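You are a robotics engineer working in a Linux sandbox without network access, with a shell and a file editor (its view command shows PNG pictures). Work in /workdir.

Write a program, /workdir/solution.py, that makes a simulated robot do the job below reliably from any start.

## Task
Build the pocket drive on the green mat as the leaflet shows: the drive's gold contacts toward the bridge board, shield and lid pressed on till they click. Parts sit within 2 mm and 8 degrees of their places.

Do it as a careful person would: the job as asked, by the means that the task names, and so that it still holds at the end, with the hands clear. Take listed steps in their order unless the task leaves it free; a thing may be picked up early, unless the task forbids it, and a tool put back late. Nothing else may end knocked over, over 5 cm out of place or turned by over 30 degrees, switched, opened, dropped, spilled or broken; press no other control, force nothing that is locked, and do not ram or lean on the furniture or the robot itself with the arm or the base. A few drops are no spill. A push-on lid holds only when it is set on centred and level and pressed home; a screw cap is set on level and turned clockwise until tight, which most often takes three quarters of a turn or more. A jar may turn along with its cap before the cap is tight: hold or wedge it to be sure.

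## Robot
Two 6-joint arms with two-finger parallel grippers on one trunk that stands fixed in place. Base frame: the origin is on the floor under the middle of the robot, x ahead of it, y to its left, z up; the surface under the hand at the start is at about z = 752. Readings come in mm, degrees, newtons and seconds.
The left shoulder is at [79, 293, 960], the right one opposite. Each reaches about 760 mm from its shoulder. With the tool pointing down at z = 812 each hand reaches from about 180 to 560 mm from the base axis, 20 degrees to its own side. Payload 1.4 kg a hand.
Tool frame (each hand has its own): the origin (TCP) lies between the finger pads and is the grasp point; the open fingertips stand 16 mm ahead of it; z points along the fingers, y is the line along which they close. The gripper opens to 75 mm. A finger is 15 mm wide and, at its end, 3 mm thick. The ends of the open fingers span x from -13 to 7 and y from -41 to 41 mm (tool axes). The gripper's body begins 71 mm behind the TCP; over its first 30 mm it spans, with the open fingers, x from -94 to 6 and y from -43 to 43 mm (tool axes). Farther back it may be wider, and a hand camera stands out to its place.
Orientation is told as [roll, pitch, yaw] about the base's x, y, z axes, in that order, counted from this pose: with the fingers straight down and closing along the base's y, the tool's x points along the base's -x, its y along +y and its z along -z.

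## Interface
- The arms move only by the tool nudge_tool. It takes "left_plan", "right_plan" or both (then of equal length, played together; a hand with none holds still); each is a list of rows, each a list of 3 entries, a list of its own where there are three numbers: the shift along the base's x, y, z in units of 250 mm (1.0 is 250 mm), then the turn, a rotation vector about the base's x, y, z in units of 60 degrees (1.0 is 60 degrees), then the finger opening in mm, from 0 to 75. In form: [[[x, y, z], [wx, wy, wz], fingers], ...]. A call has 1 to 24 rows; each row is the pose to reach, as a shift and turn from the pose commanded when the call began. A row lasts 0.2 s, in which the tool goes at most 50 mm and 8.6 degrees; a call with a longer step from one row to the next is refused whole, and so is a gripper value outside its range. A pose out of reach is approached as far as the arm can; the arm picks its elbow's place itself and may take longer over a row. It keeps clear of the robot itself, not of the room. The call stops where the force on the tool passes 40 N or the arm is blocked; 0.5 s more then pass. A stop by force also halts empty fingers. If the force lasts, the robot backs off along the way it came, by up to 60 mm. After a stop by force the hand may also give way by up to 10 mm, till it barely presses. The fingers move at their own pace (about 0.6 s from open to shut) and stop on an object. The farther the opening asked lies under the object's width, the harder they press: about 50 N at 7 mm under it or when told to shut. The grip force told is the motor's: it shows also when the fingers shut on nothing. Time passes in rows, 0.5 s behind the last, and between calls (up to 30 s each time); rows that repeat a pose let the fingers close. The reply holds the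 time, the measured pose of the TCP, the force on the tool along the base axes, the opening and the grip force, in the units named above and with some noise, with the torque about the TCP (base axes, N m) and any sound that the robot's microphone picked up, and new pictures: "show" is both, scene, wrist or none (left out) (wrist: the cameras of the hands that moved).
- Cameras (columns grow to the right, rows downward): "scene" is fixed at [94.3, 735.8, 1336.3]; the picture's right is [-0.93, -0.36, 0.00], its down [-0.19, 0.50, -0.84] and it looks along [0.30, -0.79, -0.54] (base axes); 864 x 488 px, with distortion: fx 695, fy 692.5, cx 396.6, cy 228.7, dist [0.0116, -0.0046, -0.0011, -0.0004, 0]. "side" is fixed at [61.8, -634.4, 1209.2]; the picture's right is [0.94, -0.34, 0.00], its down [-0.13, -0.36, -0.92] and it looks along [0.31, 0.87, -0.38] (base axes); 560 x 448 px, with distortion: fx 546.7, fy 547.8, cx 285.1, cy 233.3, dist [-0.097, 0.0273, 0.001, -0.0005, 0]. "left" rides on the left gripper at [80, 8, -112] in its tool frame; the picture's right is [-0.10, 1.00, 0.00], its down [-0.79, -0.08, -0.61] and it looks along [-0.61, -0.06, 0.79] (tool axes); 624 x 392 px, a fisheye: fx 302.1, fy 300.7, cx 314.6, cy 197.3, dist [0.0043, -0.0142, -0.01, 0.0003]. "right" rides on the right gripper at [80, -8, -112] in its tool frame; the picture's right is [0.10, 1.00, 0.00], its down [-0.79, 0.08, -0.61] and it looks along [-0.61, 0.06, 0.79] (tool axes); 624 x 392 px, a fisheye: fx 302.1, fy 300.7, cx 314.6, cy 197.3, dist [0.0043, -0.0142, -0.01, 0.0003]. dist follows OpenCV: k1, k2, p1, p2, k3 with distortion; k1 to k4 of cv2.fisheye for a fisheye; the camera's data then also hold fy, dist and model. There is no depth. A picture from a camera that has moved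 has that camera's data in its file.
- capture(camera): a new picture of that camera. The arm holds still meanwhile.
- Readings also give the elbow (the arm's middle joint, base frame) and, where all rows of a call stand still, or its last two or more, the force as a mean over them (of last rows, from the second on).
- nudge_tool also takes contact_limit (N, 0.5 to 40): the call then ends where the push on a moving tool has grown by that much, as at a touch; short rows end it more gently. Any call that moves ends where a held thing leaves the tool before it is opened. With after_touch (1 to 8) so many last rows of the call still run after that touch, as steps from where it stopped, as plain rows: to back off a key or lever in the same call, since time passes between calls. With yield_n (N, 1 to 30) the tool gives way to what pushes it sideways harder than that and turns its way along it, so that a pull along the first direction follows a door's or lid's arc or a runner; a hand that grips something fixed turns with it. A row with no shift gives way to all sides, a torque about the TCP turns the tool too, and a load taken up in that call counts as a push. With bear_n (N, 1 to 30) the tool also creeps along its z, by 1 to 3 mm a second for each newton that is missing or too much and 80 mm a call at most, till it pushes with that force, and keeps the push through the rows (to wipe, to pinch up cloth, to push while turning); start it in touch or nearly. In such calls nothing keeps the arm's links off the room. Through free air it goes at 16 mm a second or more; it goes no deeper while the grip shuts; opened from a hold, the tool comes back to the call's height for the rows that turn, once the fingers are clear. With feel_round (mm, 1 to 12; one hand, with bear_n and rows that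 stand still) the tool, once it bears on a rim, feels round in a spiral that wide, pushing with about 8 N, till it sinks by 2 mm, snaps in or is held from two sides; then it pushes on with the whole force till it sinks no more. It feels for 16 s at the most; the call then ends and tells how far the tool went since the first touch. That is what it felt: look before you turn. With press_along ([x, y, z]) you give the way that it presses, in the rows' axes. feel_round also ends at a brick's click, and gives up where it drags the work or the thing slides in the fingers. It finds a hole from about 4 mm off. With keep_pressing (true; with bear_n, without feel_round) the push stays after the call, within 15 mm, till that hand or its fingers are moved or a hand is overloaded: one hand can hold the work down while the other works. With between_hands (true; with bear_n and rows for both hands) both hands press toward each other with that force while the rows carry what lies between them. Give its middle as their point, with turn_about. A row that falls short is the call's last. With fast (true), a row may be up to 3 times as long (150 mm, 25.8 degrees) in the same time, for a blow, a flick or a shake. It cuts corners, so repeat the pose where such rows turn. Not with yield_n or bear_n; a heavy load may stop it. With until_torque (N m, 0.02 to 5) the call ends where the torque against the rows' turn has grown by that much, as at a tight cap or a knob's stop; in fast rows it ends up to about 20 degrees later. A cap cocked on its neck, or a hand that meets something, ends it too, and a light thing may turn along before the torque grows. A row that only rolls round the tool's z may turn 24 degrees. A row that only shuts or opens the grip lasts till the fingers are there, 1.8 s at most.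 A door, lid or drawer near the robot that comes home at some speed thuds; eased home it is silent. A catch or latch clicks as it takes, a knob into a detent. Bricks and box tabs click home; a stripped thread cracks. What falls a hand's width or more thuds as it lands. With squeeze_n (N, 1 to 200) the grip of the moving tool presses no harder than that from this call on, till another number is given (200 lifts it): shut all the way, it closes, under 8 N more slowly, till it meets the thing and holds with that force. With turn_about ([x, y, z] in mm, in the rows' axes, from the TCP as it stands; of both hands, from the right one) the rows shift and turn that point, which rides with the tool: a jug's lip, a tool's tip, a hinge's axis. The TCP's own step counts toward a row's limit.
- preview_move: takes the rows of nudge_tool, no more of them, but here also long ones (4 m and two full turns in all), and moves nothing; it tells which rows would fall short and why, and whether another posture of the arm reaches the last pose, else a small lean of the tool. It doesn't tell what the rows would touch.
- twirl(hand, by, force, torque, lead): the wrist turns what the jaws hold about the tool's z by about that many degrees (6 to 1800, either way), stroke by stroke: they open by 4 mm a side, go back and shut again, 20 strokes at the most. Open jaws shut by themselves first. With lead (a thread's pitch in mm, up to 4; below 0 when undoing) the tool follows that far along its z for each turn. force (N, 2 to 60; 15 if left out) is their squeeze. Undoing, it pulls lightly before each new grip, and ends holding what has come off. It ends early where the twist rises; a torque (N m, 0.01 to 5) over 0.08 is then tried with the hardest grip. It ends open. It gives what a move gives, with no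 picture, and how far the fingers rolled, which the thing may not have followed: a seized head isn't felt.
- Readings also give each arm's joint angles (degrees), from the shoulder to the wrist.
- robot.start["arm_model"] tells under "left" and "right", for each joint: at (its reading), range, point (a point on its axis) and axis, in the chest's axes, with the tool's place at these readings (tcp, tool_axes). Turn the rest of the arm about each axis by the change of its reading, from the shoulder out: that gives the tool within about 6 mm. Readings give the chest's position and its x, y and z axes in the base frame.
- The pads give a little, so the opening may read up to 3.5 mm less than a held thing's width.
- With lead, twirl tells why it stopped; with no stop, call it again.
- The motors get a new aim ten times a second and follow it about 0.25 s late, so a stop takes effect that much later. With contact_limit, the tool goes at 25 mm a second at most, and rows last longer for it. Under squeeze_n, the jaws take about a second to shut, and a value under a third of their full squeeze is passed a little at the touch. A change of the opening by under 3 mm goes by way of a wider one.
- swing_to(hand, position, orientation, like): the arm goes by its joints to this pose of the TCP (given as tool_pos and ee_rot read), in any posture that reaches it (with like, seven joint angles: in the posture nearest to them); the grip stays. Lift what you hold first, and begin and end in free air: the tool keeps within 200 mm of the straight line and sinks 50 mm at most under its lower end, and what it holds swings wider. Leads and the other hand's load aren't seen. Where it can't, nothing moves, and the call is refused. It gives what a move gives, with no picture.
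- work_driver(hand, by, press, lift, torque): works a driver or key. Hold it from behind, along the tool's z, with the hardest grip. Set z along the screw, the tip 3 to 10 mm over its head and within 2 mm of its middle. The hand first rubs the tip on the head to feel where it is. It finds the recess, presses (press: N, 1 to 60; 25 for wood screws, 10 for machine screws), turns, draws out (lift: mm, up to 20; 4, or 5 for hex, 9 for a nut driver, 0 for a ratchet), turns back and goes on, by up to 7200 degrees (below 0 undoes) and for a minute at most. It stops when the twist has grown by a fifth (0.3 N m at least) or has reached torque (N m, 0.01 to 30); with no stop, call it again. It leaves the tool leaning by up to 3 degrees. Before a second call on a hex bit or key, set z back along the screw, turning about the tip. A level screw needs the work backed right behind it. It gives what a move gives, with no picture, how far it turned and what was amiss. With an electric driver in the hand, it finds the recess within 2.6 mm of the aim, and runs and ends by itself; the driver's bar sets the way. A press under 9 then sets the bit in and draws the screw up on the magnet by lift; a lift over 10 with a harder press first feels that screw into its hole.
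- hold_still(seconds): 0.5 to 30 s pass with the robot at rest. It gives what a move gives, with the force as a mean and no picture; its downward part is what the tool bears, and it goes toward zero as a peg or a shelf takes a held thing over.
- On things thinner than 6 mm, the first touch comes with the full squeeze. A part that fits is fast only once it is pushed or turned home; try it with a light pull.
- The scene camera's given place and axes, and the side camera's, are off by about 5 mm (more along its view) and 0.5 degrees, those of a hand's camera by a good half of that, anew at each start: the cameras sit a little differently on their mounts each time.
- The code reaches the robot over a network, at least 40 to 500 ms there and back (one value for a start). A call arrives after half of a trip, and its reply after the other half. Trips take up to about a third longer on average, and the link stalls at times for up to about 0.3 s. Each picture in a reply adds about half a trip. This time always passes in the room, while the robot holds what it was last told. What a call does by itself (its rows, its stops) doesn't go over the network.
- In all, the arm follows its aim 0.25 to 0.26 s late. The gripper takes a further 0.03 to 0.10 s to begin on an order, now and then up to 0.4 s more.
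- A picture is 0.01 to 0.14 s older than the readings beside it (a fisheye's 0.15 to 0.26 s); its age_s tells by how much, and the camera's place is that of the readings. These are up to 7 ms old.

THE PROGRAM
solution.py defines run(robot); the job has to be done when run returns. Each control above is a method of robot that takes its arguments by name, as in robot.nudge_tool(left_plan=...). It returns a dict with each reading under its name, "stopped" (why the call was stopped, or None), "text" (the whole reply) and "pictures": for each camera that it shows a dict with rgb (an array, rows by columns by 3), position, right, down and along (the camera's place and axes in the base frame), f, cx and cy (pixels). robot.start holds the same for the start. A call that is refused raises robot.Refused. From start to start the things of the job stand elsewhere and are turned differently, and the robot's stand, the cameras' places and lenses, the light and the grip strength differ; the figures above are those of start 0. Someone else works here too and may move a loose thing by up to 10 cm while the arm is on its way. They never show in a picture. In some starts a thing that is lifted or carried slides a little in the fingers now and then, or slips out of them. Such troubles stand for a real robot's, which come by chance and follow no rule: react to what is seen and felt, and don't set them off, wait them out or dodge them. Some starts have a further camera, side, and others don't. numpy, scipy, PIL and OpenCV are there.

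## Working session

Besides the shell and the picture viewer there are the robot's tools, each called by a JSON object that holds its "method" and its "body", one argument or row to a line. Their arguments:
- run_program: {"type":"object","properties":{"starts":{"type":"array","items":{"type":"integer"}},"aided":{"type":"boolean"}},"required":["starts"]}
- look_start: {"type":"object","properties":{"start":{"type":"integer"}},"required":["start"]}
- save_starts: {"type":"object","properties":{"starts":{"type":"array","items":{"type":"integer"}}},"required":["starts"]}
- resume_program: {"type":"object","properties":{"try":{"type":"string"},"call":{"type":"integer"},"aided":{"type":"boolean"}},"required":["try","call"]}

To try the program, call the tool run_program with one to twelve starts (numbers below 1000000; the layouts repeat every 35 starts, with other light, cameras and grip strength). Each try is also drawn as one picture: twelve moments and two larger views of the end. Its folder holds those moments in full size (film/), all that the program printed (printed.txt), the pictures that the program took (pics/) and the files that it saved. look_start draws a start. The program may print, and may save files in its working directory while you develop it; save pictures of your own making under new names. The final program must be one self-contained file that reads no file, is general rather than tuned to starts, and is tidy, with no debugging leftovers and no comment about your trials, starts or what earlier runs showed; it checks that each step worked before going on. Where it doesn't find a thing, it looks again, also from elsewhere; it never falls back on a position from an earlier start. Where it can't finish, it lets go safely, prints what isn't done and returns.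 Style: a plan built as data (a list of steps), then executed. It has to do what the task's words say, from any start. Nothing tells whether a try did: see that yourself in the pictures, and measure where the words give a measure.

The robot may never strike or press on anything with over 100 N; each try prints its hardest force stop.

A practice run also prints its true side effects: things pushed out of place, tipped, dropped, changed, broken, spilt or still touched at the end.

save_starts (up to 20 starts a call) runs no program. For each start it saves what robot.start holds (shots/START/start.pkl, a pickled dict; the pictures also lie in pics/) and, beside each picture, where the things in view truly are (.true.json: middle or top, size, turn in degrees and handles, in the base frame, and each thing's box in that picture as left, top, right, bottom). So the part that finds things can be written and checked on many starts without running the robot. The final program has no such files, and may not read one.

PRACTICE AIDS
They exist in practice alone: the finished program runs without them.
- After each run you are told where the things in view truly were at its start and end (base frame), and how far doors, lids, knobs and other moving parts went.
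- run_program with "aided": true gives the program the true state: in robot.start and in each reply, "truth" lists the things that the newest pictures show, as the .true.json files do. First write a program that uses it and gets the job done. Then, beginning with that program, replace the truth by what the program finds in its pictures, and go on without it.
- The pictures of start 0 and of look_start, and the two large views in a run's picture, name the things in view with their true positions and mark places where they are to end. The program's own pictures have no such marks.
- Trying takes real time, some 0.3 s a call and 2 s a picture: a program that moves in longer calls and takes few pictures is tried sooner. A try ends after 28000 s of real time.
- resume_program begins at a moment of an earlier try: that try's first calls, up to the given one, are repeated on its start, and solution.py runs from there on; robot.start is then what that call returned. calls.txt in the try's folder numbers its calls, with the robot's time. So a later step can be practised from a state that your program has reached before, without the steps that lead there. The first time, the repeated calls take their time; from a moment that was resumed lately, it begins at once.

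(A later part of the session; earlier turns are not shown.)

```bash
cd /workdir && cat src/a_geom.py src/a_trace.py src/b_vision.py
```

```text
"""Builds the pocket drive: bridge board, shield, four bumpers, drive and lid go onto the lower case half."""
import copy
import dataclasses
import functools
import itertools
import math
import re
from dataclasses import dataclass

import cv2
import numpy as np
from scipy.linalg import block_diag
from scipy.spatial.transform import Rotation

cv2.setNumThreads(1)

# ---------------------------------------------------------------- poses (4 x 4, mm and degrees)

inv = np.linalg.inv
norm = np.linalg.norm


def rot(vector):
    return Rotation.from_rotvec(np.radians(vector)).as_matrix()


def pose(shift=(0, 0, 0), turn=(0, 0, 0)):
    T = np.eye(4)
    T[:3, :3] = turn if np.ndim(turn) == 2 else rot(turn)
    T[:3, 3] = shift
    return T


def flat(x, y, z, yaw=0.0):
    return pose((x, y, z), (0, 0, yaw))


def from_six(six):
    return pose(six[:3], six[3:])


def to_six(T):
    return np.r_[T[:3, 3], Rotation.from_matrix(T[:3, :3]).as_rotvec(degrees=True)]


def carry(T, points):
    return np.asarray(points, float) @ T[:3, :3].T + T[:3, 3]


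def moved(T, shift):
    return pose(T[:3, 3] + shift, T[:3, :3])


def yaw_of(T):
    return math.degrees(math.atan2(T[1, 0] - T[0, 1], T[0, 0] + T[1, 1]))


def tilt_of(T):
    return math.degrees(math.acos(min(1.0, max(-1.0, T[2, 2]))))


def wrap(angle, period=360.0):
    return (angle + period / 2) % period - period / 2


def spread(*sigmas):
    """Information matrix of independent errors with these standard deviations."""
    return np.diag(1.0 / np.square(np.array(sigmas, float)))


def seen_from(T, info):
    """An information matrix on small moves in one frame, for small moves of what has the pose T in that frame."""
    change = np.kron(np.eye(2), T[:3, :3])
    change[:3, 3:] = np.radians(np.cross(T[:3, 3], T[:3, :3].T).T)
    return change.T @ info @ change




TRACE = {"clock": 0.0, "calls": 0, "fits": 0, "truth": []}


def trace(*items):
    def short(item):
        if isinstance(item, np.ndarray):
            return np.array2string(item, precision=2, suppress_small=True, max_line_width=200)
        if isinstance(item, (list, tuple)):
            return "(" + " ".join(map(short, item)) + ")"
        return f"{item:.2f}" if isinstance(item, (float, np.floating)) else str(item)
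    with open("trace.txt", "a") as f:
        f.write(f"{TRACE['calls']} " + " ".join(map(short, items)) + "\n")


def trace_call(arm, aim, reply):
    TRACE["calls"] += 1
    if reply.get("truth"):
        TRACE["truth"] = reply["truth"]
    odd = [line for line in reply["text"].split("\n") if not line.startswith(("left", "right", "clock", "chest", "force stops")) or "reach" in line]
    trace("  .", arm.name[0], reply["clock"], np.r_[arm.hand[:3, 3], yaw_of(arm.hand)].round(1),
          "miss", (arm.read[:3, 3] - aim[:3, 3]).round(1), "F", arm.force, "w", arm.width, reply[arm.name + "_grip_force"],
          "q", np.delete(reply[arm.name + "_joint angles"], 2).round().astype(int), "PIC" * bool(reply["pictures"]), reply["stopped"] or "", *odd)
    import pickle
    with open("calls.pkl", "ab") as f:
        pickle.dump(dict(call=TRACE["calls"], arm=arm.name, aim=aim, read=arm.read, hand=arm.hand, errors=arm.errors,
                         reply={k: v for k, v in reply.items() if k not in ("pictures", "text")}), f)


def trace_truth(*words):
    case = next((t for t in TRACE["truth"] if t["name"] == "lower case half"), None)
    out = []
    for t in TRACE["truth"]:
        if any(w in t["name"] for w in words) and abs(t["centre"][1]) < 330 and t["name"].split()[0] not in ("parts", "donor", "board", "burnt"):
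            text = f"{t['centre'][0]:.0f},{t['centre'][1]:.0f} y{t['yaw']:.0f}"
            if case and t is not case and math.dist(t["centre"][:2], case["centre"][:2]) < 62:
                xy = carry(inv(flat(*case["centre"], case["yaw"])), t["centre"])
                text = f"in {xy[0]:.1f},{xy[1]:.1f} y{wrap(t['yaw'] - case['yaw']):.0f}"
            out.append(f"{t['name'].split()[-1]} {text} t{t['tilt']} z{t['foot_top_z'][0] - 752:.0f}")
    if out:
        trace("    truth", " | ".join(out))


def trace_fit(sight, shape, fit, guess, tag):
    import pickle
    TRACE["fits"] += 1
    if fit is not None and not tag.startswith(("measure", "hunt")):
        trace(tag, to_six(inv(guess) @ fit.T), fit.misfit, fit.seen)
    with open("fits.pkl", "ab") as f:
        pickle.dump(dict(call=TRACE["calls"], tag=tag, arm=sight.arm.name, blocks=[tuple(vars(b).values()) for b in shape.blocks], guess=guess,
                         T=None if fit is None else fit.T, misfit=fit and fit.misfit, tips=sight.arm.tips, width=sight.arm.width,
                         gain=sight.gain, camera=sight.camera, in_hand=sight.arm.held and sight.arm.held.in_hand,
                         held=sight.arm.held and sight.arm.held.kind.name), f)

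# ---------------------------------------------------------------- pictures and model fitting

SIDE_SHADE = 0.42


class View:
    """One picture with its lens and the camera pose that came with it."""

    def __init__(self, picture):
        self.rgb = np.ascontiguousarray(picture["rgb"][..., :3])
        self.height, self.width = self.rgb.shape[:2]
        self.focal = np.array([picture["f"], picture.get("fy", picture["f"])], float)
        self.centre = np.array([picture["cx"], picture["cy"]], float)
        self.dist = np.array(picture.get("dist", np.zeros(5)), float)
        self.fisheye = picture.get("model") == "fisheye"
        axes = np.column_stack([picture[k] for k in ("right", "down", "along")])
        self.hidden, self.smaller = None, {}
        self.told = pose(picture["position"], Rotation.from_matrix(axes).as_matrix())

    def shrunk(self, factor):
        if factor == 1:
            return self
        if factor not in self.smaller:
            small = self.smaller[factor] = copy.copy(self)
            small.width, small.height = self.width // factor, self.height // factor
            small.rgb = cv2.resize(self.rgb[:small.height * factor, :small.width * factor],
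                                   (small.width, small.height), interpolation=cv2.INTER_AREA)
            small.focal, small.centre = self.focal / factor, (self.centre + 0.5) / factor - 0.5
            if self.hidden is not None:
                small.hidden = cv2.resize(self.hidden.astype(np.float32), (small.width, small.height),
                                          interpolation=cv2.INTER_AREA) > 0.2
        return self.smaller[factor]

    def masked(self, hidden):
        """The same picture with these pixels left out of all fits."""
        other = copy.copy(self)
        other.hidden = hidden if self.hidden is None else hidden | self.hidden
        other.smaller = {}
        return other

    def _bend(self, angle):
        k, a2 = self.dist, angle * angle
        return 1 + a2 * (k[0] + a2 * (k[1] + a2 * (k[2] + a2 * k[3])))

    def _warp(self, xy):
        k1, k2, p1, p2, k3 = self.dist
        x, y = xy[..., 0], xy[..., 1]
        r2 = x * x + y * y
        gain = 1 + r2 * (k1 + r2 * (k2 + r2 * k3))
        return np.stack([x * gain + 2 * p1 * x * y + p2 * (r2 + 2 * x * x),
                         y * gain + 2 * p2 * x * y + p1 * (r2 + 2 * y * y)], -1)

    def project(self, points):
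        """Pixels of points given in the camera's frame."""
        xy, z = points[..., :2], points[..., 2]
        if self.fisheye:
            r = np.hypot(xy[..., 0], xy[..., 1]) + 1e-6
            angle = np.minimum(np.arctan2(r, z), 1.4)
            xy = xy * (angle * self._bend(angle) / r)[..., None]
        else:
            xy = self._warp(np.clip(xy / np.maximum(z, 1.0)[..., None], -1.2, 1.2))
        return xy * self.focal + self.centre

    def rays(self, pixels):
        bent = (np.asarray(pixels, float) - self.centre) / self.focal
        if self.fisheye:
            r = np.hypot(bent[..., 0], bent[..., 1]) + 1e-9
            angle = r
            for _ in range(4):
                angle = r / self._bend(angle)
            return np.concatenate([bent * (np.sin(angle) / r)[..., None], np.cos(angle)[..., None]], -1)
        xy = bent
        for _ in range(5):
            xy = xy + bent - self._warp(xy)
        return np.concatenate([xy, np.ones_like(xy[..., :1])], -1)

    def inside(self, pixels, border=2):
        u, v = pixels[..., 0], pixels[..., 1]
        ok = (u >= border) & (v >= border) & (u < self.width - border) & (v < self.height - border)
        if self.fisheye:
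            ok &= np.hypot(u - self.centre[0], v - self.centre[1]) < 0.48 * self.width
        return ok

    def on_plane(self, camera, pixels, height):
        """Where the rays of these pixels meet a level plane."""
        rays = self.rays(pixels) @ camera[:3, :3].T
        return camera[:3, 3] + rays * ((height - camera[2, 3]) / np.minimum(rays[..., 2:], -1e-3))


def rect(x0, x1, y0, y1, radius=0.0):
    x0, x1, y0, y1 = min(x0, x1), max(x0, x1), min(y0, y1), max(y0, y1)
    corners = [(x1 - radius, y1 - radius), (x0 + radius, y1 - radius),
               (x0 + radius, y0 + radius), (x1 - radius, y0 + radius)]
    steps = (0, 30, 60, 90) if radius else (0,)
    return np.array([(x + radius * math.cos(math.radians(90 * i + a)), y + radius * math.sin(math.radians(90 * i + a)))
                     for i, (x, y) in enumerate(corners) for a in steps])


def disc(x, y, radius):
    angles = np.radians(np.arange(15, 360, 30))
    return np.column_stack([x + radius * np.cos(angles), y + radius * np.sin(angles)])


@dataclass
class Block:
    """An upright prism; `top` tapers it, `hole` makes it a ring. The name's first word is its material."""
    name: str
    outline: np.ndarray
    z0: float
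    z1: float
    top: np.ndarray = None
    hole: np.ndarray = None

    def at(self, T):
        """The same block after a level move."""
        outline, top, hole = (None if ring is None else ring @ T[:2, :2].T + T[:2, 3]
                              for ring in (self.outline, self.top, self.hole))
        return Block(self.name, outline, self.z0 + T[2, 3], self.z1 + T[2, 3], top, hole)


class Shape:
    """Blocks cut into level slices, so that drawing from the bottom up hides what has to be hidden."""

    def __init__(self, blocks):
        self.blocks = blocks
        self.names = ["ground"]
        faces = []
        levels = sorted({round(z, 3) for b in blocks for z in (b.z0, b.z1)})
        for block in blocks:
            top = block.outline if block.top is None else block.top
            rings = [(block.outline, top)] + ([] if block.hole is None else [(block.hole[::-1],) * 2])
            cuts = [z for z in levels if block.z0 - 1e-3 <= z <= block.z1 + 1e-3]
            for low, high in zip(cuts, cuts[1:]):
                for foot, head in rings:
                    under, over = (self._ring(foot + (head - foot) * (z - block.z0) / (block.z1 - block.z0), z)
                                   for z in (low, high))
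                    for i in range(len(foot)):
                        quad = np.array([under[i - 1], under[i], over[i], over[i - 1]])
                        normal = np.cross(quad[1] - quad[0], quad[3] - quad[0])
                        side = round(math.atan2(normal[1], normal[0]) / (math.pi / 2)) % 4
                        faces.append(([quad], normal / norm(normal), high, f"{block.name.split()[0]} side {side}"))
            faces.append(([self._ring(head, block.z1) for _, head in rings], np.array([0, 0, 1.0]),
                          block.z1 + 0.002, f"{block.name} top"))
        self.names += sorted({f[3] for f in faces})
        self.label = np.array([self.names.index(f[3]) for f in faces] + [0])
        stuffs = sorted({name.split()[0] for name in self.names})
        self.shading = np.array([[(SIDE_SHADE if "side" in name else 1.0) * (name.split()[0] == stuff)
                                  for stuff in stuffs] for name in self.names], np.float32)
        self.normal = np.array([f[1] for f in faces])
        self.middle = np.array([f[0][0].mean(0) for f in faces])
        self.rank = np.array([f[2] for f in faces])
        self.span = np.array([(f[0][0][:, 2].min(), f[0][0][:, 2].max()) for f in faces])
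        points, self.loops, count = [], [], 0
        for face in faces:
            self.loops.append([])
            for loop in face[0]:
                points.append(self._dense(loop))
                self.loops[-1].append(slice(count, count + len(points[-1])))
                count += len(points[-1])
        self.points = np.vstack(points)

    @staticmethod
    def _ring(outline, z):
        return np.column_stack([outline, np.full(len(outline), z)])

    @staticmethod
    def _dense(loop):
        return np.vstack([np.linspace(a, b, int(norm(b - a) / 9) + 1, endpoint=False)
                          for a, b in zip(loop, np.roll(loop, -1, 0))])

    def draw(self, view, T, box, zoom):
        """Numbers of the faces in drawing order for each sample of the box, and that order."""
        eye = inv(T)[:3, 3] - self.middle
        front = np.flatnonzero((eye * self.normal).sum(1) > 0)
        order = front[np.lexsort((-norm(eye[front], axis=1), self.rank[front]))]
        pixels = (view.project(carry(T, self.points)) - box[:2] + 0.5) * zoom - 0.5
        fixed = np.round(pixels * 16).astype(np.int32)
        canvas = np.zeros((box[3] * zoom, box[2] * zoom), np.uint16)
        for number, face in enumerate(order, 1):
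            cv2.fillPoly(canvas, [fixed[s] for s in self.loops[face]], number, cv2.LINE_8, 4)
        return canvas, np.r_[-1, order]

    def cover(self, view, T, grow=0):
        canvas, _ = self.draw(view, T, np.array([0, 0, view.width, view.height]), 1)
        return cv2.dilate((canvas > 0).astype(np.uint8), np.ones((2 * grow + 1,) * 2, np.uint8)) > 0


@dataclass
class Fit:
    T: np.ndarray
    info: np.ndarray
    misfit: float = 1.0
    seen: float = 0.0
    colours: dict = None
    explained: float = 0.0


def compare(view, shape, T, blur, merge, tile, sharp):
    """Draws the shape with the face colours that suit the picture best, and gives the misfit and its slope."""
    pixels = view.project(carry(T, shape.points))
    share = view.inside(pixels).mean()
    pad = 3 + 2 * blur
    low = np.maximum(pixels.min(0) - pad, 0).astype(int)
    size = (np.minimum(pixels.max(0) + pad, (view.width, view.height)) - low).astype(int) + 1
    if share < 0.15 or size.min() < 6:
        return None
    tiles = np.maximum(np.round(size / tile), 1).astype(int)
    edge = -(-size // tiles)
    w, h = edge * tiles
    box = np.r_[low, w, h]
    zoom = 4 if w * h > 6000 or merge else 6
    canvas, order = shape.draw(view, T, box, zoom)
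    used, compact = np.unique(shape.label[order], return_inverse=True)
    cells = (np.arange(h * zoom)[:, None] // zoom * w + np.arange(w * zoom) // zoom) * len(used)
    cover = np.bincount((cells + compact[canvas]).ravel(), minlength=w * h * len(used))
    cover = cover.reshape(h, w, -1).astype(np.float32) / zoom ** 2
    if len(used) < 2:
        return None
    shading = shape.shading[used]
    shading = shading[:, shading.any(0)]
    if merge:
        cover, shading = cover @ shading, np.eye(shading.shape[1], dtype=np.float32)
    cover = cv2.GaussianBlur(cover, (0, 0), math.hypot(blur, sharp))

    u, v = np.meshgrid(np.arange(w) + low[0], np.arange(h) + low[1])
    valid = view.inside(np.dstack([u, v]))
    u, v = np.minimum(u, view.width - 1), np.minimum(v, view.height - 1)
    if view.hidden is not None:
        valid &= ~view.hidden[v, u]
    mass = cv2.GaussianBlur(valid.astype(np.float32), (0, 0), blur)
    image = cv2.GaussianBlur(view.rgb[v, u] * valid[..., None].astype(np.float32), (0, 0), blur)
    image /= np.maximum(mass, 1e-3)[..., None]
    du, dv = (cv2.Sobel(cover, -1, i, 1 - i, ksize=1, scale=0.5) for i in (1, 0))
    near = np.einsum("ijk,ijk->ij", du, du) + np.einsum("ijk,ijk->ij", dv, dv) > (0.012 / (blur + 1)) ** 2
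    weight = near * valid * np.clip(2 * mass - 1, 0, 1)
    if weight.sum() < 40:
        return None

    # Each pixel moves with the point of the uppermost face around it.
    uppermost = cv2.dilate(canvas[zoom // 2::zoom, zoom // 2::zoom], np.ones((5, 5), np.uint8))
    face = order[uppermost][near]
    eye = inv(T)
    rays = view.rays(np.column_stack([u[near], v[near]])) @ eye[:3, :3].T
    slant = np.minimum((rays * shape.normal[face]).sum(1), -1e-4)
    z = eye[2, 3] + rays[:, 2] * ((shape.middle[face] - eye[:3, 3]) * shape.normal[face]).sum(1) / slant
    z = np.where(face < 0, shape.span.mean(), np.clip(z, *shape.span[face].T))
    points = eye[:3, 3] + rays * ((z - eye[2, 3]) / np.minimum(rays[:, 2], -1e-3))[:, None]
    seen_at = carry(T, points)
    origin = view.project(seen_at)
    shifts = np.stack([view.project(seen_at + 0.01 * T[:3, k]) - origin for k in range(3)], 1) * 100
    flow = np.zeros((h, w, 2, 6), np.float32)
    flow[near] = np.concatenate([shifts.transpose(0, 2, 1),
                                 np.radians(np.cross(points[:, None], shifts.transpose(0, 2, 1)))], -1)

    def split(a):
        a = a.reshape(tiles[1], edge[1], tiles[0], edge[0], -1).transpose(0, 2, 1, 3, 4)
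        return a.reshape(tiles.prod(), edge.prod(), -1)

    busy = split(weight).sum((1, 2)) > 3
    A, du, dv, image, flow, base = (split(a)[busy].astype(np.float32) for a in (cover, du, dv, image, flow, weight))
    weight = base
    ridge, slack = (np.eye(n, dtype=np.float32) for n in shading.shape)
    for _ in range(2):
        Aw = (A * weight).transpose(0, 2, 1)
        gram, pull = Aw @ A, Aw @ image
        mean = (image * weight).sum((0, 1)) / weight.sum()
        shaded = shading @ np.linalg.solve(shading.T @ gram.sum(0) @ shading + 0.1 * slack,
                                           shading.T @ pull.sum(0) + 0.1 * mean)
        overall = np.linalg.solve(gram.sum(0) + ridge, pull.sum(0) + shaded)
        colours = np.linalg.solve(gram + 3 * ridge, pull + 3 * overall)
        rest = image - A @ colours
        scatter = (rest * weight).reshape(-1, 3).T @ rest.reshape(-1, 3) / weight.sum()
        white = np.linalg.cholesky(inv(scatter + np.eye(3) * (1 + 0.03 * np.trace(scatter)))).astype(np.float32)
        weight = base / (1 + np.square(rest @ white).sum(-1, keepdims=True) / 8)
    colours, odd = colours @ white, rest @ white
    slope = -((du @ colours)[..., None] * flow[:, :, None, :6] + (dv @ colours)[..., None] * flow[:, :, None, 6:])
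    slope = slope.reshape(len(A), -1, 18)
    slope -= A @ np.linalg.solve(gram + 3 * ridge, Aw @ slope)
    slope = slope.reshape(-1, 6)
    scaled = slope * np.repeat(weight.ravel(), 3)[:, None] / (12 * (blur ** 2 + sharp ** 2))
    plain = image - (image * base).sum(1, keepdims=True) / base.sum(1, keepdims=True)
    fit = Fit(T, (scaled.T @ slope).astype(float),
              misfit=float(np.sqrt((rest ** 2 * base).sum() / (plain ** 2 * base).sum())),
              seen=float(share * base.sum() / near.sum()),
              colours={} if merge else {shape.names[k]: (c, float(n)) for k, c, n in zip(used, overall, (A * base).sum((0, 1)))},
              explained=float(((plain ** 2 - rest ** 2) * base).sum()))
    return fit, (scaled.T @ odd.ravel()).astype(float)


def refine(view, shape, guess, prior, reach=2, tile=24, start=None, fine=True, steps=8):
    """Pose of the shape in the camera's frame.

    `prior` tells how firmly the guess holds, in the shape's axes; `reach` is how many pixels it may be off.
    """
    T, fit = guess if start is None else start, None
    stages = [(k, 1.0, True) for k in (8, 4, 2, 1) if 2 * k <= reach] + [(1, 0.6, False)] * fine
    for factor, blur, merge in stages:
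        small = view.shrunk(factor)
        for _ in range(steps):
            result = compare(small, shape, T, blur, merge, 2 * tile if merge else tile, 0.4 + 0.5 / factor)
            if result is None:
                if factor == 1:
                    return None
                break
            fit, pull = result
            step = np.linalg.solve(fit.info + prior, pull - prior @ to_six(inv(guess) @ T))
            change = np.abs(small.project(carry(T @ from_six(step), shape.points[::7]))
                            - small.project(carry(T, shape.points[::7]))).max()
            T = T @ from_six(step * min(1.0, 2.5 / max(change, 1e-6)))
            if change < (0.3 if merge else 0.1):
                break
    fit.T = T
    return fit
```

```bash
cd /workdir && cat src/c_parts.py
```

```text
# ---------------------------------------------------------------- the parts (origin: middle of the foot, +x: board end)

TABLE = 752.0
ON_REST = TABLE + 14.0
FLOOR = 2.3
POCKETS = [flat(24.0, 23.0, FLOOR, 0), flat(-46.0, 23.0, FLOOR, 90),
           flat(-46.0, -23.0, FLOOR, 180), flat(24.0, -23.0, FLOOR, 270)]


def decal(name, outline, height):
    return Block(name, outline, height + 0.01, height + 0.01)


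def case_blocks():
    outline = rect(-55, 55, -32, 32, 3.2)
    blocks = [Block("grey floor", outline, 0, FLOOR),
              Block("grey rim", outline, FLOOR, 5.9, hole=rect(-53.2, 53.2, -30.2, 30.2, 1.4))]
    for s in (1, -1):
        fences = [rect(x0, x1, s * 15.0, s * 15.8) for x0, x1 in ((-53.2, -38.0), (16.0, 32.0))]
        fences += [rect(x, x + 0.8, s * 15.8, s * 30.2) for x in (-38.8, 16.0, 31.2)]
        blocks += [Block("grey fence", fence, FLOOR, 4.2) for fence in fences]
        blocks += [Block("grey boss", disc(42.35, s * 19.5, 2.7), FLOOR, 4.2),
                   Block("grey pin", disc(42.35, s * 19.5, 1.25), 4.2, 8.3),
                   Block("grey post", disc(50.7, s * 27.7, 2.15), FLOOR, 11.5, top=disc(50.7, s * 27.7, 1.5))]
    return blocks


def finger_blocks(opening, body=False):
    """Both fingers in the hand's frame: origin between their ends, z up along them, x away from the camera."""
    levels = [(1.3, -5.3, 4.8, 0, 2.3), (2.3, -5.9, 6.7, 0, 2.7), (26.5, -4.8, 26.9, 0.6, 7.5), (59.3, -5.1, 49, 2.1, 20.7)]
    levels += [(88, -6, 70, 0, 36)] * body
    blocks = []
    for s in (1, -1):
        cuts = [np.array([(back, inner / 2 + min(outer, 3)), (front, outer), (front, inner), (back, inner / 2)])
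                for _, front, back, inner, outer in levels]
        cuts = [((cut + (0, opening / 2)) * (1, s))[::s] for cut in cuts]
        blocks += [Block("finger", cuts[i], levels[i][0], levels[i + 1][0], top=cuts[i + 1])
                   for i in range(len(cuts) - 1)]
    return blocks + [Block("finger body", rect(-8, 110, -75, 75), 85, 88)] * body


@dataclass
class Hold:
    """A hand pose in a part's frame and the width between the fingers there.

    Only a `firm` hold serves for fitting. The hand may lean by `pitch`, and its fingertips may then sink by `sink`.
    """
    pose: np.ndarray
    width: float
    cost: float = 0.0
    firm: bool = True
    pitch: float = 40.0
    sink: float = 0.0


@dataclass(eq=False)
class Kind:
    """A sort of part, or one of the wrong ways in which such a part may lie (`sort` is that part, `up` its top side).

    `half` is half its length and width, and its height. `marks` are the (colour, weight, x0, x1, y0, y1) that give it
    away from above, at height `face`. `misfit` is the most that a fit of its shape may leave unexplained.
    """
    name: str
    shape: Shape
    half: tuple
    face: float
    marks: list
    holds: list
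    misfit: float = 0.48
    period: int = 360
    sort: "Kind" = None
    up: tuple = (0, 0, 1)

    def __post_init__(self):
        self.sort = self.sort or self

    @property
    def big(self):
        return self.half[0] > 30

    @property
    def radius(self):
        return math.hypot(*self.half[:2])


def border(colour, weight, x, y, gap=3, width=4):
    """Marks on a frame round a part."""
    return [(colour, weight / 4, *box) for s in (1, -1) for box in (
        (-x, x, s * (y + gap), s * (y + gap + width)), (s * (x + gap), s * (x + gap + width), -y, y))]


def across(height, width):
    return [Hold(flat(0, 0, height, yaw), width) for yaw in (0, 180)]


def loose_holds(half, toward):
    """Holds across a small part, off its middle toward the walls that the fingers have to meet."""
    x, y = 3.5 * np.asarray(toward[:2])
    return [Hold(flat(x * (yaw % 180 == 0), y * (yaw % 180 != 0), half[2] / 2 - 1, yaw), 2 * half[yaw % 180 == 0],
                 cost=2.0, firm=False, sink=max(0.0, half[2] / 2 - 3.5)) for yaw in (0, 90, 180, 270)]


def lying(kind, blocks, turn, toward=(0, 0, 0)):
    """The part made of these blocks, tipped over by a rotation of quarter turns."""
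    R = rot(turn).round()
    boxes = [np.sort(np.array([(*b.outline.min(0), b.z0), (*b.outline.max(0), b.z1)]) @ R.T, 0) for b in blocks]
    low, high = np.min(boxes, (0, 1)), np.max(boxes, (0, 1))
    boxes = np.array(boxes) - (*(low + high)[:2] / 2, low[2])
    shape = Shape([Block(b.name, rect(*box[:, 0], *box[:, 1]), *box[:, 2]) for b, box in zip(blocks, boxes)])
    half = tuple((high - low) / (2, 2, 1))
    return Kind(kind.name, shape, half, kind.face, kind.marks, loose_holds(half, R @ toward), kind.misfit,
                sort=kind, up=tuple(R[:, 2]))


CASE = Kind("case", Shape(case_blocks()), (55, 32, 12), 5,
            [("pale", 1.0, -52, 52, -29, 29), *border("pale", -1.0, 55, 32), ("blue", -1.0, -52, 52, -29, 29)],
            across(1.5, 64) + [Hold(flat(x, 0, 2.9, yaw), 1.8, cost=12.0) for x in (54.1, -54.1) for yaw in (90, 270)])
BOARD = Kind("bridge board", Shape([
    Block("green plate", rect(-9, 9, -23, 23), 0, 2.0),
    Block("steel socket", rect(-2.45, 10.25, -13.9, -1.75), 2.0, 8.9),
    Block("black chip", rect(-5.8, 5.5, 2.7, 13.6), 2.0, 4.0),
    Block("cream strip", rect(-9.15, -7.05, -13.1, 12.95), 2.0, 3.4),
    decal("hole left", disc(0, 19.5, 1.95), 2.0), decal("hole right", disc(0, -19.5, 1.95), 2.0)]), (10, 23, 8.9), 4,
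    [("green", 0.2, -8, 8, 16, 22), ("green", 0.2, -8, 8, -22, -17), ("pale", 0.4, 0, 8, -12, -4),
     ("dark", 0.2, -3, 3, 5, 11), ("pale", 0.2, -9, -7, -12, 12), *border("pale", -2.0, 10, 23, 5)],
    [Hold(flat(3.9, -7.8, 4.8 if yaw % 180 else 5.4, yaw), 12.7 if yaw % 180 else 12.15) for yaw in (0, 90, 180, 270)])
SHIELD = Kind("chip shield", Shape([Block("brass can", rect(-7.1, 7.1, -7.1, 7.1, 1.4), 0, 6.4)]), (7.1, 7.1, 6.4), 5,
              [("warm", 1.0, -5, 5, -5, 5), *border("warm", -3.0, 7, 7, 6)],
              [Hold(flat(0, 0, 2.6, yaw), 14.2) for yaw in (0, 90, 180, 270)], misfit=0.56, period=90)
BUMPER = Kind("bumper", Shape([
    Block("rubber floor", rect(-6.5, 6.5, -6.5, 6.5), 0, 2.8),
    Block("rubber wall", rect(4.45, 6.5, -6.5, 6.5), 2.8, 11.8),
    Block("rubber wall", rect(-6.5, 4.45, 4.45, 6.5), 2.8, 11.8)]), (6.5, 6.5, 11.8), 5,
    [("blue", 1.0, -4, 4, -4, 4), *border("blue", -3.0, 7, 7, 9)],
    [Hold(flat(x, y, 6.6, yaw), 2.05, cost, pitch=8) for x, y, yaw, cost in (
        (5.5, -3.8, 270, 0.0), (-3.8, 5.5, 180, 0.0), (5.5, -7.8, 90, 1.2), (-7.8, 5.5, 0, 1.2))]
    + loose_holds((6.5, 6.5, 11.8), (1, 1)), misfit=0.56)
DRIVE = Kind("drive", Shape([
    Block("steel body", rect(-39, 39, -26.85, 26.85, 1.6), 0, 7.9),
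    decal("paper label", rect(-35.4, 17.9, -24, 24), 7.9), decal("blue band", rect(17.9, 27.1, -24, 24), 7.9),
    decal("gold contacts", rect(33.8, 38.9, -18.75, 18.75), 7.9)]), (39, 27, 7.9), 7.9,
    [("pale", 0.5, -33, 15, -22, 22), ("blue", 0.5, 20, 25, -22, 22), ("warm", 0.25, 35, 38, -17, 17),
     ("blue", -1.0, -33, 15, -22, 22), *border("pale", -0.3, 39, 27)],
    across(2.8, 53.7))
LID = Kind("lid", Shape([
    Block("dark shell", rect(-55, 55, -31.8, 31.8, 2.8), 0, 11.8, top=rect(-54.7, 54.7, -31.5, 31.5, 2.8)),
    decal("orange stripe", rect(41.75, 50.85, -28, 28), 11.8)]), (55, 32, 11.8), 11.8,
    [("dark", 0.5, -52, 38, -29, 29), ("warm", 0.6, 44, 49, -26, 26), ("warm", -1.0, -52, 38, -29, 29),
     *border("dark", -0.2, 55, 32, 8)],
    across(4.0, 63.6))

ROUND_STRIPE = flat(92.6, 0, 0, 180)
INSIDE = Shape([decal("floor", rect(-50, 50, -27, 27), FLOOR)])
HOLLOW_CAN = [Block("brass roof", rect(-7.1, 7.1, -7.1, 7.1), 5.6, 6.4)] + [
    Block("brass wall", rect(-7.1, 7.1, 6.3, 7.1), 0, 5.6).at(flat(0, 0, 0, yaw)) for yaw in (0, 90, 180, 270)]

# The ways in which a part that fell may come to lie.
LIES = {CASE: [CASE], DRIVE: [DRIVE], LID: [LID],
        BOARD: [BOARD] + [lying(BOARD, BOARD.shape.blocks[:4], (0, angle, 0)) for angle in (90, 180)],
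        SHIELD: [SHIELD] + [lying(SHIELD, HOLLOW_CAN, (0, angle, 0)) for angle in (90, 180)],
        BUMPER: [BUMPER] + [lying(BUMPER, BUMPER.shape.blocks, turn, (1, 1, -1))
                            for turn in ((0, 90, 0), (-90, 0, 0), (0, -90, 0), (90, 0, 0), (0, 180, 0))]}

# Where each sort of part may sit in the case, and how far above its seat it first meets what guides it.
SEATS = {BOARD: [flat(42.35, 0, 4.2)], SHIELD: [flat(42.2, 8.15, 6.2, yaw) for yaw in (0, 90, 180, 270)],
         BUMPER: POCKETS, DRIVE: [flat(-11.0, 0, 5.1)], LID: [flat(0, 0, 5.9)]}
ENTRY = {BOARD: 4.4, SHIELD: 2.0, BUMPER: 1.9, DRIVE: 9.0, LID: 8.0}
COUNTS = {CASE: 1, LID: 1, DRIVE: 1, BOARD: 1, SHIELD: 1, BUMPER: 4}
# The black board on which the bridge board, shield and drive come: its place in the bridge board's frame, its half size.
TRAY = (flat(0, 20, TABLE - ON_REST), (52, 95, 4))
ON_TRAY = {DRIVE: flat(0, 70, 0), BOARD: flat(0, 0, 0), SHIELD: flat(0, -50, 0)}

TINTS = {"rubber": "blue", "blue": "blue", "brass": "warm", "orange": "warm", "green": "green", "dark": "plain",
         "steel": "plain"}
LOOKALIKES = {BUMPER: ("rubber", "blue"), SHIELD: ("brass", "gold", "orange")}


def colour_maps(rgb, gain):
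    """How far each pixel belongs to each colour, from 0 to 1. `gain` brings the mat to its usual colour."""
    r, g, b = np.moveaxis(rgb.astype(np.float32) * gain, -1, 0)
    burnt = np.clip((rgb.min(-1) - 190.0) / 40, 0, 1)

    def ramp(value, low, high):
        return np.clip((value - low) / (high - low), 0, 1)

    maps = {"green": ramp((g - np.maximum(r, b)) / (g + 8), 0.08, 0.18) * (1 - burnt),
            "blue": ramp((b - g) / (b + 8), 0.10, 0.20) * ramp((b - r) / (b + 8), 0.25, 0.4),
            "warm": ramp((r - b) / (r + 15), 0.28, 0.45) * ramp(r / (g + 1), 0.9, 1.0)}
    neutral = np.clip(1 - sum(maps.values()), 0, 1)
    light = ramp((r + g + b) / 3, 75, 110)
    return {**maps, "plain": neutral, "pale": neutral * light, "dark": neutral * (1 - light)}


def mat_gain(rgb):
    """Channel gains that undo a camera's exposure and colour cast, judged by the mat; None if little of it shows."""
    pixels = rgb[::4, ::4].reshape(-1, 3).astype(np.float32)
    r, g, b = pixels.T
    mat = pixels[(g > 1.22 * r) & (g > 1.08 * b) & (g > 35)]
    return np.array([70, 122, 88], np.float32) / np.median(mat, 0) if len(mat) > 0.04 * len(pixels) else None


def without_stripes(values, length):
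    """A colour map without what runs on along x for so many cells, such as the edge of a neighbouring mat."""
    stripes = cv2.morphologyEx((values > 0.3).astype(np.uint8), cv2.MORPH_OPEN, np.ones((length, 1), np.uint8), borderValue=0)
    return values * (1 - cv2.dilate(stripes, np.ones((3, 3), np.uint8)))


class Plot:
    """A grid over the table."""

    def __init__(self, x0, x1, y0, y1, step):
        self.step, self.corner = step, np.array([x0, y0], float)
        self.xy = np.dstack(np.meshgrid(np.arange(x0, x1, step), np.arange(y0, y1, step), indexing="ij")).astype(float)

    def paint(self, view, camera, height, gain, slant=65):
        """Colour maps of a picture laid onto the grid at that height, and which cells the picture shows."""
        points = np.dstack([self.xy, np.full(self.xy.shape[:2], height)])
        local = carry(inv(camera), points)
        pixels = view.project(local).astype(np.float32)
        shown = view.inside(pixels, 4) & (local[..., 2] > 0)
        shown &= camera[2, 3] - height > math.cos(math.radians(slant)) * norm(local, axis=-1)
        if view.hidden is not None:
            shown &= cv2.remap(view.hidden.astype(np.uint8), pixels, None, cv2.INTER_NEAREST) == 0
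        maps = colour_maps(cv2.remap(view.rgb, pixels, None, cv2.INTER_LINEAR), gain)
        return {name: (values * shown).astype(np.float32) for name, values in maps.items()}, shown

    def search(self, maps, kind, count, alone=True):
        """The likeliest (score, x, y, yaw) of a kind of part; unless it lies `alone`, pale things may be next to it."""
        margin = int(80 / self.step)
        if kind is BUMPER:
            maps = {"blue": without_stripes(maps["blue"], int(20 / self.step) * 2 + 1)}
        padded = {name: np.pad(cv2.blur(values, (2, 2)) if kind.big else values, margin) for name, values in maps.items()}
        rows, columns = self.xy.shape[:2]
        best, best_yaw = np.full((rows, columns), -9.0, np.float32), np.zeros((rows, columns))
        spots = []
        for colour, weight, x0, x1, y0, y1 in kind.marks:
            if not alone and kind is not CASE and colour == "pale" and weight < 0:
                continue
            pitch = 13 if kind.big else 4
            xs, ys = (np.linspace(a, b, int(abs(b - a) / pitch + 1.6)) if abs(b - a) > 0.4 * pitch else [(a + b) / 2]
                      for a, b in ((x0, x1), (y0, y1)))
            spots += [(colour, weight / (len(xs) * len(ys)), x, y) for x in xs for y in ys]
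        for yaw in np.arange(0, {CASE: 180, BUMPER: 1, SHIELD: 1}.get(kind, 360), 7.5 if kind.big else 15):
            score = np.zeros((rows, columns), np.float32)
            cells = np.round(carry(flat(0, 0, 0, yaw), [(x, y, 0) for _, _, x, y in spots]) / self.step).astype(int)
            for (colour, weight, _, _), (i, j, _) in zip(spots, cells + margin):
                score += np.float32(weight) * padded[colour][i:i + rows, j:j + columns]
            best_yaw[score > best] = yaw
            best = np.maximum(best, score)
        found, best = [], cv2.GaussianBlur(best, (0, 0), 0.6 if kind.big else 1.0)
        for _ in range(count):
            cell = np.unravel_index(best.argmax(), best.shape)
            found.append((float(best[cell]), *self.xy[cell], best_yaw[cell]))
            best[norm(self.xy - self.xy[cell], axis=-1) < max(14, 0.6 * kind.radius)] = -9
        return found
```

```bash
cd /workdir && cat src/d_arm.py
```

```text
# ---------------------------------------------------------------- one arm

SHOULDER, UPPER_ARM, FOREARM, CRANK, WRIST_LINK = 20.0, 264.0, 252.24, 13.76, 74.0
WRIST = np.array([44.0, 0.0, 182.3])
TOOL = pose((0, 0, 16), np.diag([-1.0, 1.0, -1.0]))
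LIMITS = np.array([[-100, 100], [-25, 118], [26, 170], [-88, 88], [30, 150], [-118, 118]], float)
# Points of the hand, and the least x at which they keep clear of the beam that carries the arms.
BEAM_GUARD = np.array([[44, 0, 230, 252], [-80, 0, 128, 136], [94, 0, 100, 200]], float)
CARRY_HEIGHT = TABLE + 34.0
WIND_UP = 5.0
EMPTY, PAD_GIVE = 0.35, 0.8

# What the readings may hide: joint zeros, sag that goes with posture, play, camera mount, and the arm's own mount.
ZERO, SAG, PLAY, MOUNT, BASE = (slice(i, i + 6) for i in range(0, 30, 6))
ERROR_SIGMAS = np.array([[0.8, 1.1, 1.0, 3.0, 2.5, 2.5], [0.4, 0.4, 0.4, 0.5, 0.4, 0.15], [0.13, 0.1, 0.07, 0.12, 0.14, 0.1],
                         [3.0, 3.0, 3.0, 0.4, 0.4, 0.4], [2.5, 3.0, 3.5, 0.6, 0.7, 0.01]]).ravel()
WRIST_SAG = 0.9
MID_JOINTS = np.array([30.0, 35.0, 100.0, 45.0, 90.0, 0.0])
# The posture in which the readings tell the fingertips' place best.
HOME_JOINTS = np.array([3.0, 30.0, 100.0, 50.0, 90.0, 3.0])


class Trouble(Exception):
    """A step did not go as it should. Its weight tells how much of the patience it uses up."""
    weight = 1


class OutOfReach(Trouble):
    pass


class NotFound(Trouble):
    weight = 6


def turn_about(axis, degrees):
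    """Rotation matrices about one axis, for any number of angles."""
    angle, (i, j) = np.radians(degrees), ((1, 2), (2, 0), (0, 1))[axis]
    turn = np.zeros((*np.shape(angle), 3, 3))
    turn[..., axis, axis] = 1
    turn[..., i, i] = turn[..., j, j] = np.cos(angle)
    turn[..., j, i], turn[..., i, j] = np.sin(angle), -np.sin(angle)
    return turn


def between(start, end, share):
    """A pose on the straight way from one pose to another."""
    turn = Rotation.from_matrix(end[:3, :3] @ start[:3, :3].T).as_rotvec(degrees=True)
    return pose(start[:3, 3] + share * (end[:3, 3] - start[:3, 3]), rot(share * turn) @ start[:3, :3])


def apart(a, b):
    """Distance and angle between two poses."""
    return norm(a[:3, 3] - b[:3, 3]), norm(to_six(inv(a) @ b)[3:])


def off_beam(hands):
    return (hands[..., 0, :3] @ BEAM_GUARD[:, :3].T + hands[..., 0, 3:] - BEAM_GUARD[:, 3]).min(-1)


class Arm:
    """An arm, its camera and its gripper. `read` and `aim` are hand poses as the motors have them; `hand` is true."""

    def __init__(self, robot, name):
        self.robot, self.name, self.side = robot, name, 1 if name == "left" else -1
        self.base = np.array(robot.start["chest position"]).round() + (60, 300 * self.side, 0)
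        self.home = pose(self.forward(HOME_JOINTS)[:3, 3])
        self.errors = np.zeros(len(ERROR_SIGMAS))
        self.errors[BASE] = (0, 0, 0, 0.25 * self.side, -0.6, 0)
        self.note(robot.start)
        self.aim, self.lag, self.lessons, self.opening = self.read, np.zeros(6), 0, 75.0
        self.mount = inv(self.read) @ View(robot.start["pictures"][name]).told
        self.tips = inv(self.mount)
        self.held, self.held_width, self.snapped, self.shortfalls = None, 0.0, False, []

    def note(self, reply):
        turn = Rotation.from_euler("xyz", reply[f"{self.name}_ee_rot"], degrees=True).as_matrix()
        self.read = pose(reply[f"{self.name}_tool_pos"], turn) @ flat(0, 0, -16)
        self.joints = self.inverse(self.read)
        self.width, self.force = reply[f"{self.name}_gripper_width"], np.array(reply[f"{self.name}_force"])
        self.reply = reply

    def forward(self, joints):
        """Hand poses for any number of sets of joint angles."""
        q = np.moveaxis(joints, -1, 0)
        swing, pitch = turn_about(2, -self.side * q[0]), q[1] + q[2] + q[3]
        angles, links = np.radians(np.stack([q[1], q[1] + q[2] - CRANK, pitch], -1)), (UPPER_ARM, FOREARM, WRIST_LINK)
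        hands = np.zeros((*np.shape(pitch), 4, 4))
        turn = hands[..., :3, :3] = (swing @ turn_about(1, pitch - 180) @ turn_about(0, self.side * (q[4] - 90))
                                     @ turn_about(2, self.side * q[5]))
        out, up = (SHOULDER + np.sin(angles) @ links)[..., None], (np.cos(angles) @ links)[..., None]
        hands[..., :3, 3], hands[..., 3, 3] = self.base + swing[..., 0] * out + swing[..., 2] * up - turn @ WRIST, 1
        return hands

    def inverse(self, hands):
        """Joint angles for any number of hand poses. Out of reach, the elbow's angle comes out too small."""
        turn = hands[..., :3, :3]
        x, y, z = np.moveaxis(hands[..., :3, 3] + turn @ WRIST - self.base, -1, 0)
        swing = np.arctan2(y, x)
        c, s = np.cos(swing)[..., None], np.sin(swing)[..., None]
        out, sideways = c * turn[..., 0, :] + s * turn[..., 1, :], c * turn[..., 1, :] - s * turn[..., 0, :]
        pitch = np.arctan2(out[..., 2], turn[..., 2, 2]) + np.pi
        reach, z = np.hypot(x, y) - SHOULDER - WRIST_LINK * np.sin(pitch), z - WRIST_LINK * np.cos(pitch)
        bend = np.arccos(np.clip((reach ** 2 + z ** 2 - UPPER_ARM ** 2 - FOREARM ** 2) / (2 * UPPER_ARM * FOREARM), -1, 1))
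        lift = np.arctan2(reach, z) - np.arctan2(FOREARM * np.sin(bend), UPPER_ARM + FOREARM * np.cos(bend))
        elbow = bend + math.radians(CRANK)
        return np.degrees(np.stack([-self.side * swing, lift, elbow, pitch - lift - elbow,
                                    np.pi / 2 - self.side * np.arcsin(np.clip(sideways[..., 2], -1, 1)),
                                    self.side * np.arctan2(sideways[..., 0], sideways[..., 1])], -1))

    @staticmethod
    def _slack(joints, errors):
        load = (joints - MID_JOINTS) / 60
        load[..., 3] = np.sin(np.radians(joints[..., 1:4].sum(-1)))
        return errors[ZERO] + errors[PLAY] + load * (errors[SAG] + (0, 0, 0, WRIST_SAG, 0, 0))

    def error_covariance(self):
        mix = np.eye(len(ERROR_SIGMAS))
        mix[BASE, ZERO][:3] = (self.home - self.forward(HOME_JOINTS + np.eye(6)))[:, :3, 3].T
        return mix @ np.diag(ERROR_SIGMAS ** 2) @ mix.T

    def _footing(self, errors):
        return self.home @ from_six(errors[BASE]) @ inv(self.home)

    def camera_at(self, joints, errors):
        frame = self._footing(errors) @ self.forward(joints + self._slack(joints, errors))
        return frame @ self.mount @ from_six(errors[MOUNT])

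    @property
    def camera(self):
        return self.camera_at(self.joints, self.errors)

    @property
    def hand(self):
        return self.camera @ self.tips

    def joints_for(self, hands):
        to_tips = self.mount @ from_six(self.errors[MOUNT]) @ self.tips
        true = self.inverse(inv(self._footing(self.errors)) @ hands @ inv(to_tips))
        return true - self._slack(true - self._slack(true, self.errors), self.errors)

    def room(self, hands):
        """How far true hand poses are from the arm's limits, in about degrees; below 0 they cannot be reached."""
        joints = self.joints_for(hands)
        return np.minimum(np.minimum(joints - LIMITS[:, 0], LIMITS[:, 1] - joints).min(-1), off_beam(self.forward(joints)))

    def command_for(self, hand):
        """The aim at which the hand, on its way down, comes to rest in this true pose."""
        frame = self.forward(self.joints_for(hand))
        return pose(frame[:3, 3] - self.lag[:3], rot(-self.lag[3:]) @ frame[:3, :3])

    def miss(self):
        return np.r_[self.read[:3, 3] - self.aim[:3, 3], to_six(self.read @ inv(self.aim))[3:]]

    def line(self, start, end, rows=1, stride=40.0):
        distance, angle = apart(start, end)
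        rows = max(rows, int(distance / stride) + 1, int(angle / 7) + 1)
        return [between(start, end, (i + 1) / rows) for i in range(rows)]

    def arc(self, start, end):
        """A way that swings round the shoulder and turns each wrist joint evenly, so that none meets its limit."""
        ends = self.inverse(np.array([start, end]))
        wrists = [carry(T, WRIST) - self.base for T in (start, end)]
        count = 12 + int(np.abs(ends[1] - ends[0]).max())
        way, least = [], [min(10.0, off_beam(T)) for T in (start, end)]
        for share in np.linspace(0, 1, count):
            frame = self.forward(ends[0] + share * (ends[1] - ends[0]))
            wrist = carry(frame, WRIST) - self.base
            wrist[:2] *= np.interp(share, (0, 1), [norm(w[:2]) for w in wrists]) / norm(wrist[:2])
            frame[:2, 3] = (self.base + wrist - frame[:3, :3] @ WRIST)[:2]
            frame[2, 3] = np.interp(share, (0, 1), (start[2, 3], end[2, 3]))
            frame[0, 3] += max(0.0, np.interp(share, (0, 1), least) - off_beam(frame))
            way.append(frame)
        kept = [start]
        for this, following in zip(way[1:], way[2:]):
            distance, angle = apart(kept[-1], following)
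            if distance > 42 or angle > 8:
                kept.append(this)
        return kept[1:] + [end]

    def rows(self, aims, openings):
        start = self.aim @ TOOL
        return [[((tool[:3, 3] - start[:3, 3]) / 250).tolist(), (to_six(tool @ inv(start))[3:] / 60).tolist(), float(gap)]
                for tool, gap in zip((aim @ TOOL for aim in aims), openings)]

    def play(self, aims, opening=None, look=False, **options):
        """Sends the hand through these aims, with one opening for all or one each. Tells whether all were played."""
        openings = list(np.broadcast_to(self.opening if opening is None else opening, len(aims)))
        aims, openings = list(aims) + aims[-1:] * look, openings + openings[-1:] * look
        while aims:
            count = len(aims) if len(aims) <= 24 else min(24, len(aims) - 4)
            show = {"show": "wrist"} if look and count == len(aims) else {}
            reply = self.robot.nudge_tool(**{f"{self.name}_plan": self.rows(aims[:count], openings[:count])},
                                          **show, **options)
            self.note(reply)
            for sound in re.findall(r"\b(snap|click|pop)", " ".join(re.findall(r"heard.*", reply["text"]))):
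                self.snapped = sound != "pop"
            trace_call(self, aims[count - 1], reply)
            self.aim, self.opening = aims[count - 1], openings[count - 1]
            if reply["stopped"] or "out of reach" in reply["text"]:
                self.aim, self.lag, self.lessons = self.read, np.zeros(6), 0
                return False
            aims, openings = aims[count:], openings[count:]
        return True

    def must_play(self, aims, opening=None, look=False, **options):
        if not self.play(aims, opening, look, **options):
            if self.reply["stopped"]:
                raise Trouble(f"the {self.name} arm stopped: {self.reply['stopped']}")
            self.shortfalls.append(aims[-1])
            raise OutOfReach(f"the {self.name} arm fell short of its aim")
        if self.held is not None and self.opening == 0 and (self.width < EMPTY or abs(self.width - self.held_width) > 1.2):
            raise Trouble(f"the {self.held.kind.name} slipped in the fingers")

    def learn_lag(self, touching=False):
        """Learns from the last way down how far from its aim the hand comes to rest."""
        if touching and self.pressing() > 5.0:
            return
        self.lessons = 1 if not touching and norm((self.miss() - self.lag)[:3]) > 6 else self.lessons + 1
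        gain = np.maximum(1 / self.lessons, (0.35, 0.35, 0.25, 0.5, 0.5, 0.5))
        self.lag += gain * (self.miss() - self.lag) * (np.array([1, 1, 0, 0, 0, 1]) if touching else 1)

    def way_down(self, above, goal):
        """A small swing aside, which takes up the play in the joints always the same way, and then briskly down."""
        out = above[:2, 3] - self.base[:2]
        aside = moved(above, np.array([-out[1], out[0], 0]) * self.side * WIND_UP / norm(out))
        return [aside] * 2 + [above] * 2 + self.line(above, goal, stride=11)

    def way_up(self, height):
        start = moved(self.aim, (0, 0, max(0.0, height - self.aim[2, 3])))
        return start, self.line(self.aim, start, rows=2, stride=25) if start[2, 3] > self.aim[2, 3] + 0.5 else []

    def travel(self, hand, opening=None, clearance=0.0):
        """Goes to a true hand pose and takes a picture. If the arm falls short on the way, it sets out once more."""
        try:
            self._go_over(hand, opening, clearance)
        except OutOfReach:
            self.shortfalls.pop()
            self._go_over(hand, opening, clearance)

    def _go_over(self, hand, opening, clearance):
        goal = self.command_for(hand)
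        start, rise = self.way_up(CARRY_HEIGHT + clearance + self.read[2, 3] - self.hand[2, 3])
        hops = [max(8.0, CARRY_HEIGHT + share * clearance - hand[2, 3]) for share in (1, 0.7, 0.4, 0)]
        hop = next((hop for hop in hops if self.room(moved(hand, (0, 0, hop))) > 0), hops[-1])
        down = self.way_down(moved(goal, (0, 0, hop)), goal)
        way = self.arc(start, down[0]) + down[1:]
        self.must_play(rise + way, [self.opening] * len(rise) + [self.opening if opening is None else opening] * len(way), True)
        self.lessons = min(self.lessons, 1)
        self.learn_lag()

    def drop_to(self, hand, hop, look=True):
        """Comes down to a true hand pose nearby, from `hop` above it."""
        goal = self.command_for(hand)
        start, rise = self.way_up(goal[2, 3] + hop)
        down = self.way_down(moved(goal, (0, 0, hop)), goal)
        over = self.line(start, moved(down[0], (0, 0, start[2, 3] - down[0][2, 3])), stride=25)
        self.must_play(rise + over + self.line(over[-1], down[0], stride=25) + down[2:], look=look)

    def settle(self, hand, hop, tolerance=0.9):
        """Comes down to a true hand pose in free air, and again until the readings show it within the tolerance."""
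        for attempt in range(5):
            self.drop_to(hand, hop, look=False)
            if self.pressing() > 3.5:
                raise Trouble(f"the {self.name} hand met something on its way down")
            self.learn_lag()
            if np.abs(self.hand[:3, 3] - hand[:3, 3]).max() < tolerance * (1 + attempt / 4):
                return

    def rise(self, height, opening=None, look=False):
        self.must_play(self.line(self.aim, moved(self.aim, (0, 0, height)), rows=2, stride=20), opening, look)

    def shift(self, down, look=False):
        self.must_play(self.line(self.aim, moved(self.aim, (0, 0, -down)), stride=6), look=look)

    def pressing(self):
        """How many mm the aim lies deeper than the hand would need in free air."""
        return self.miss()[2] - self.lag[2]

    def set_fingers(self, opening, **options):
        self.must_play([self.aim], opening, **options)

    def ease_open(self, opening):
        """Stops pressing before the fingers open, so that the hand does not sink when they do."""
        eased = moved(self.aim, (0, 0, np.clip(self.pressing() + 0.5, 0.0, 25.0)))
        self.play([eased] * 4, [self.opening] * 3 + [opening])
```

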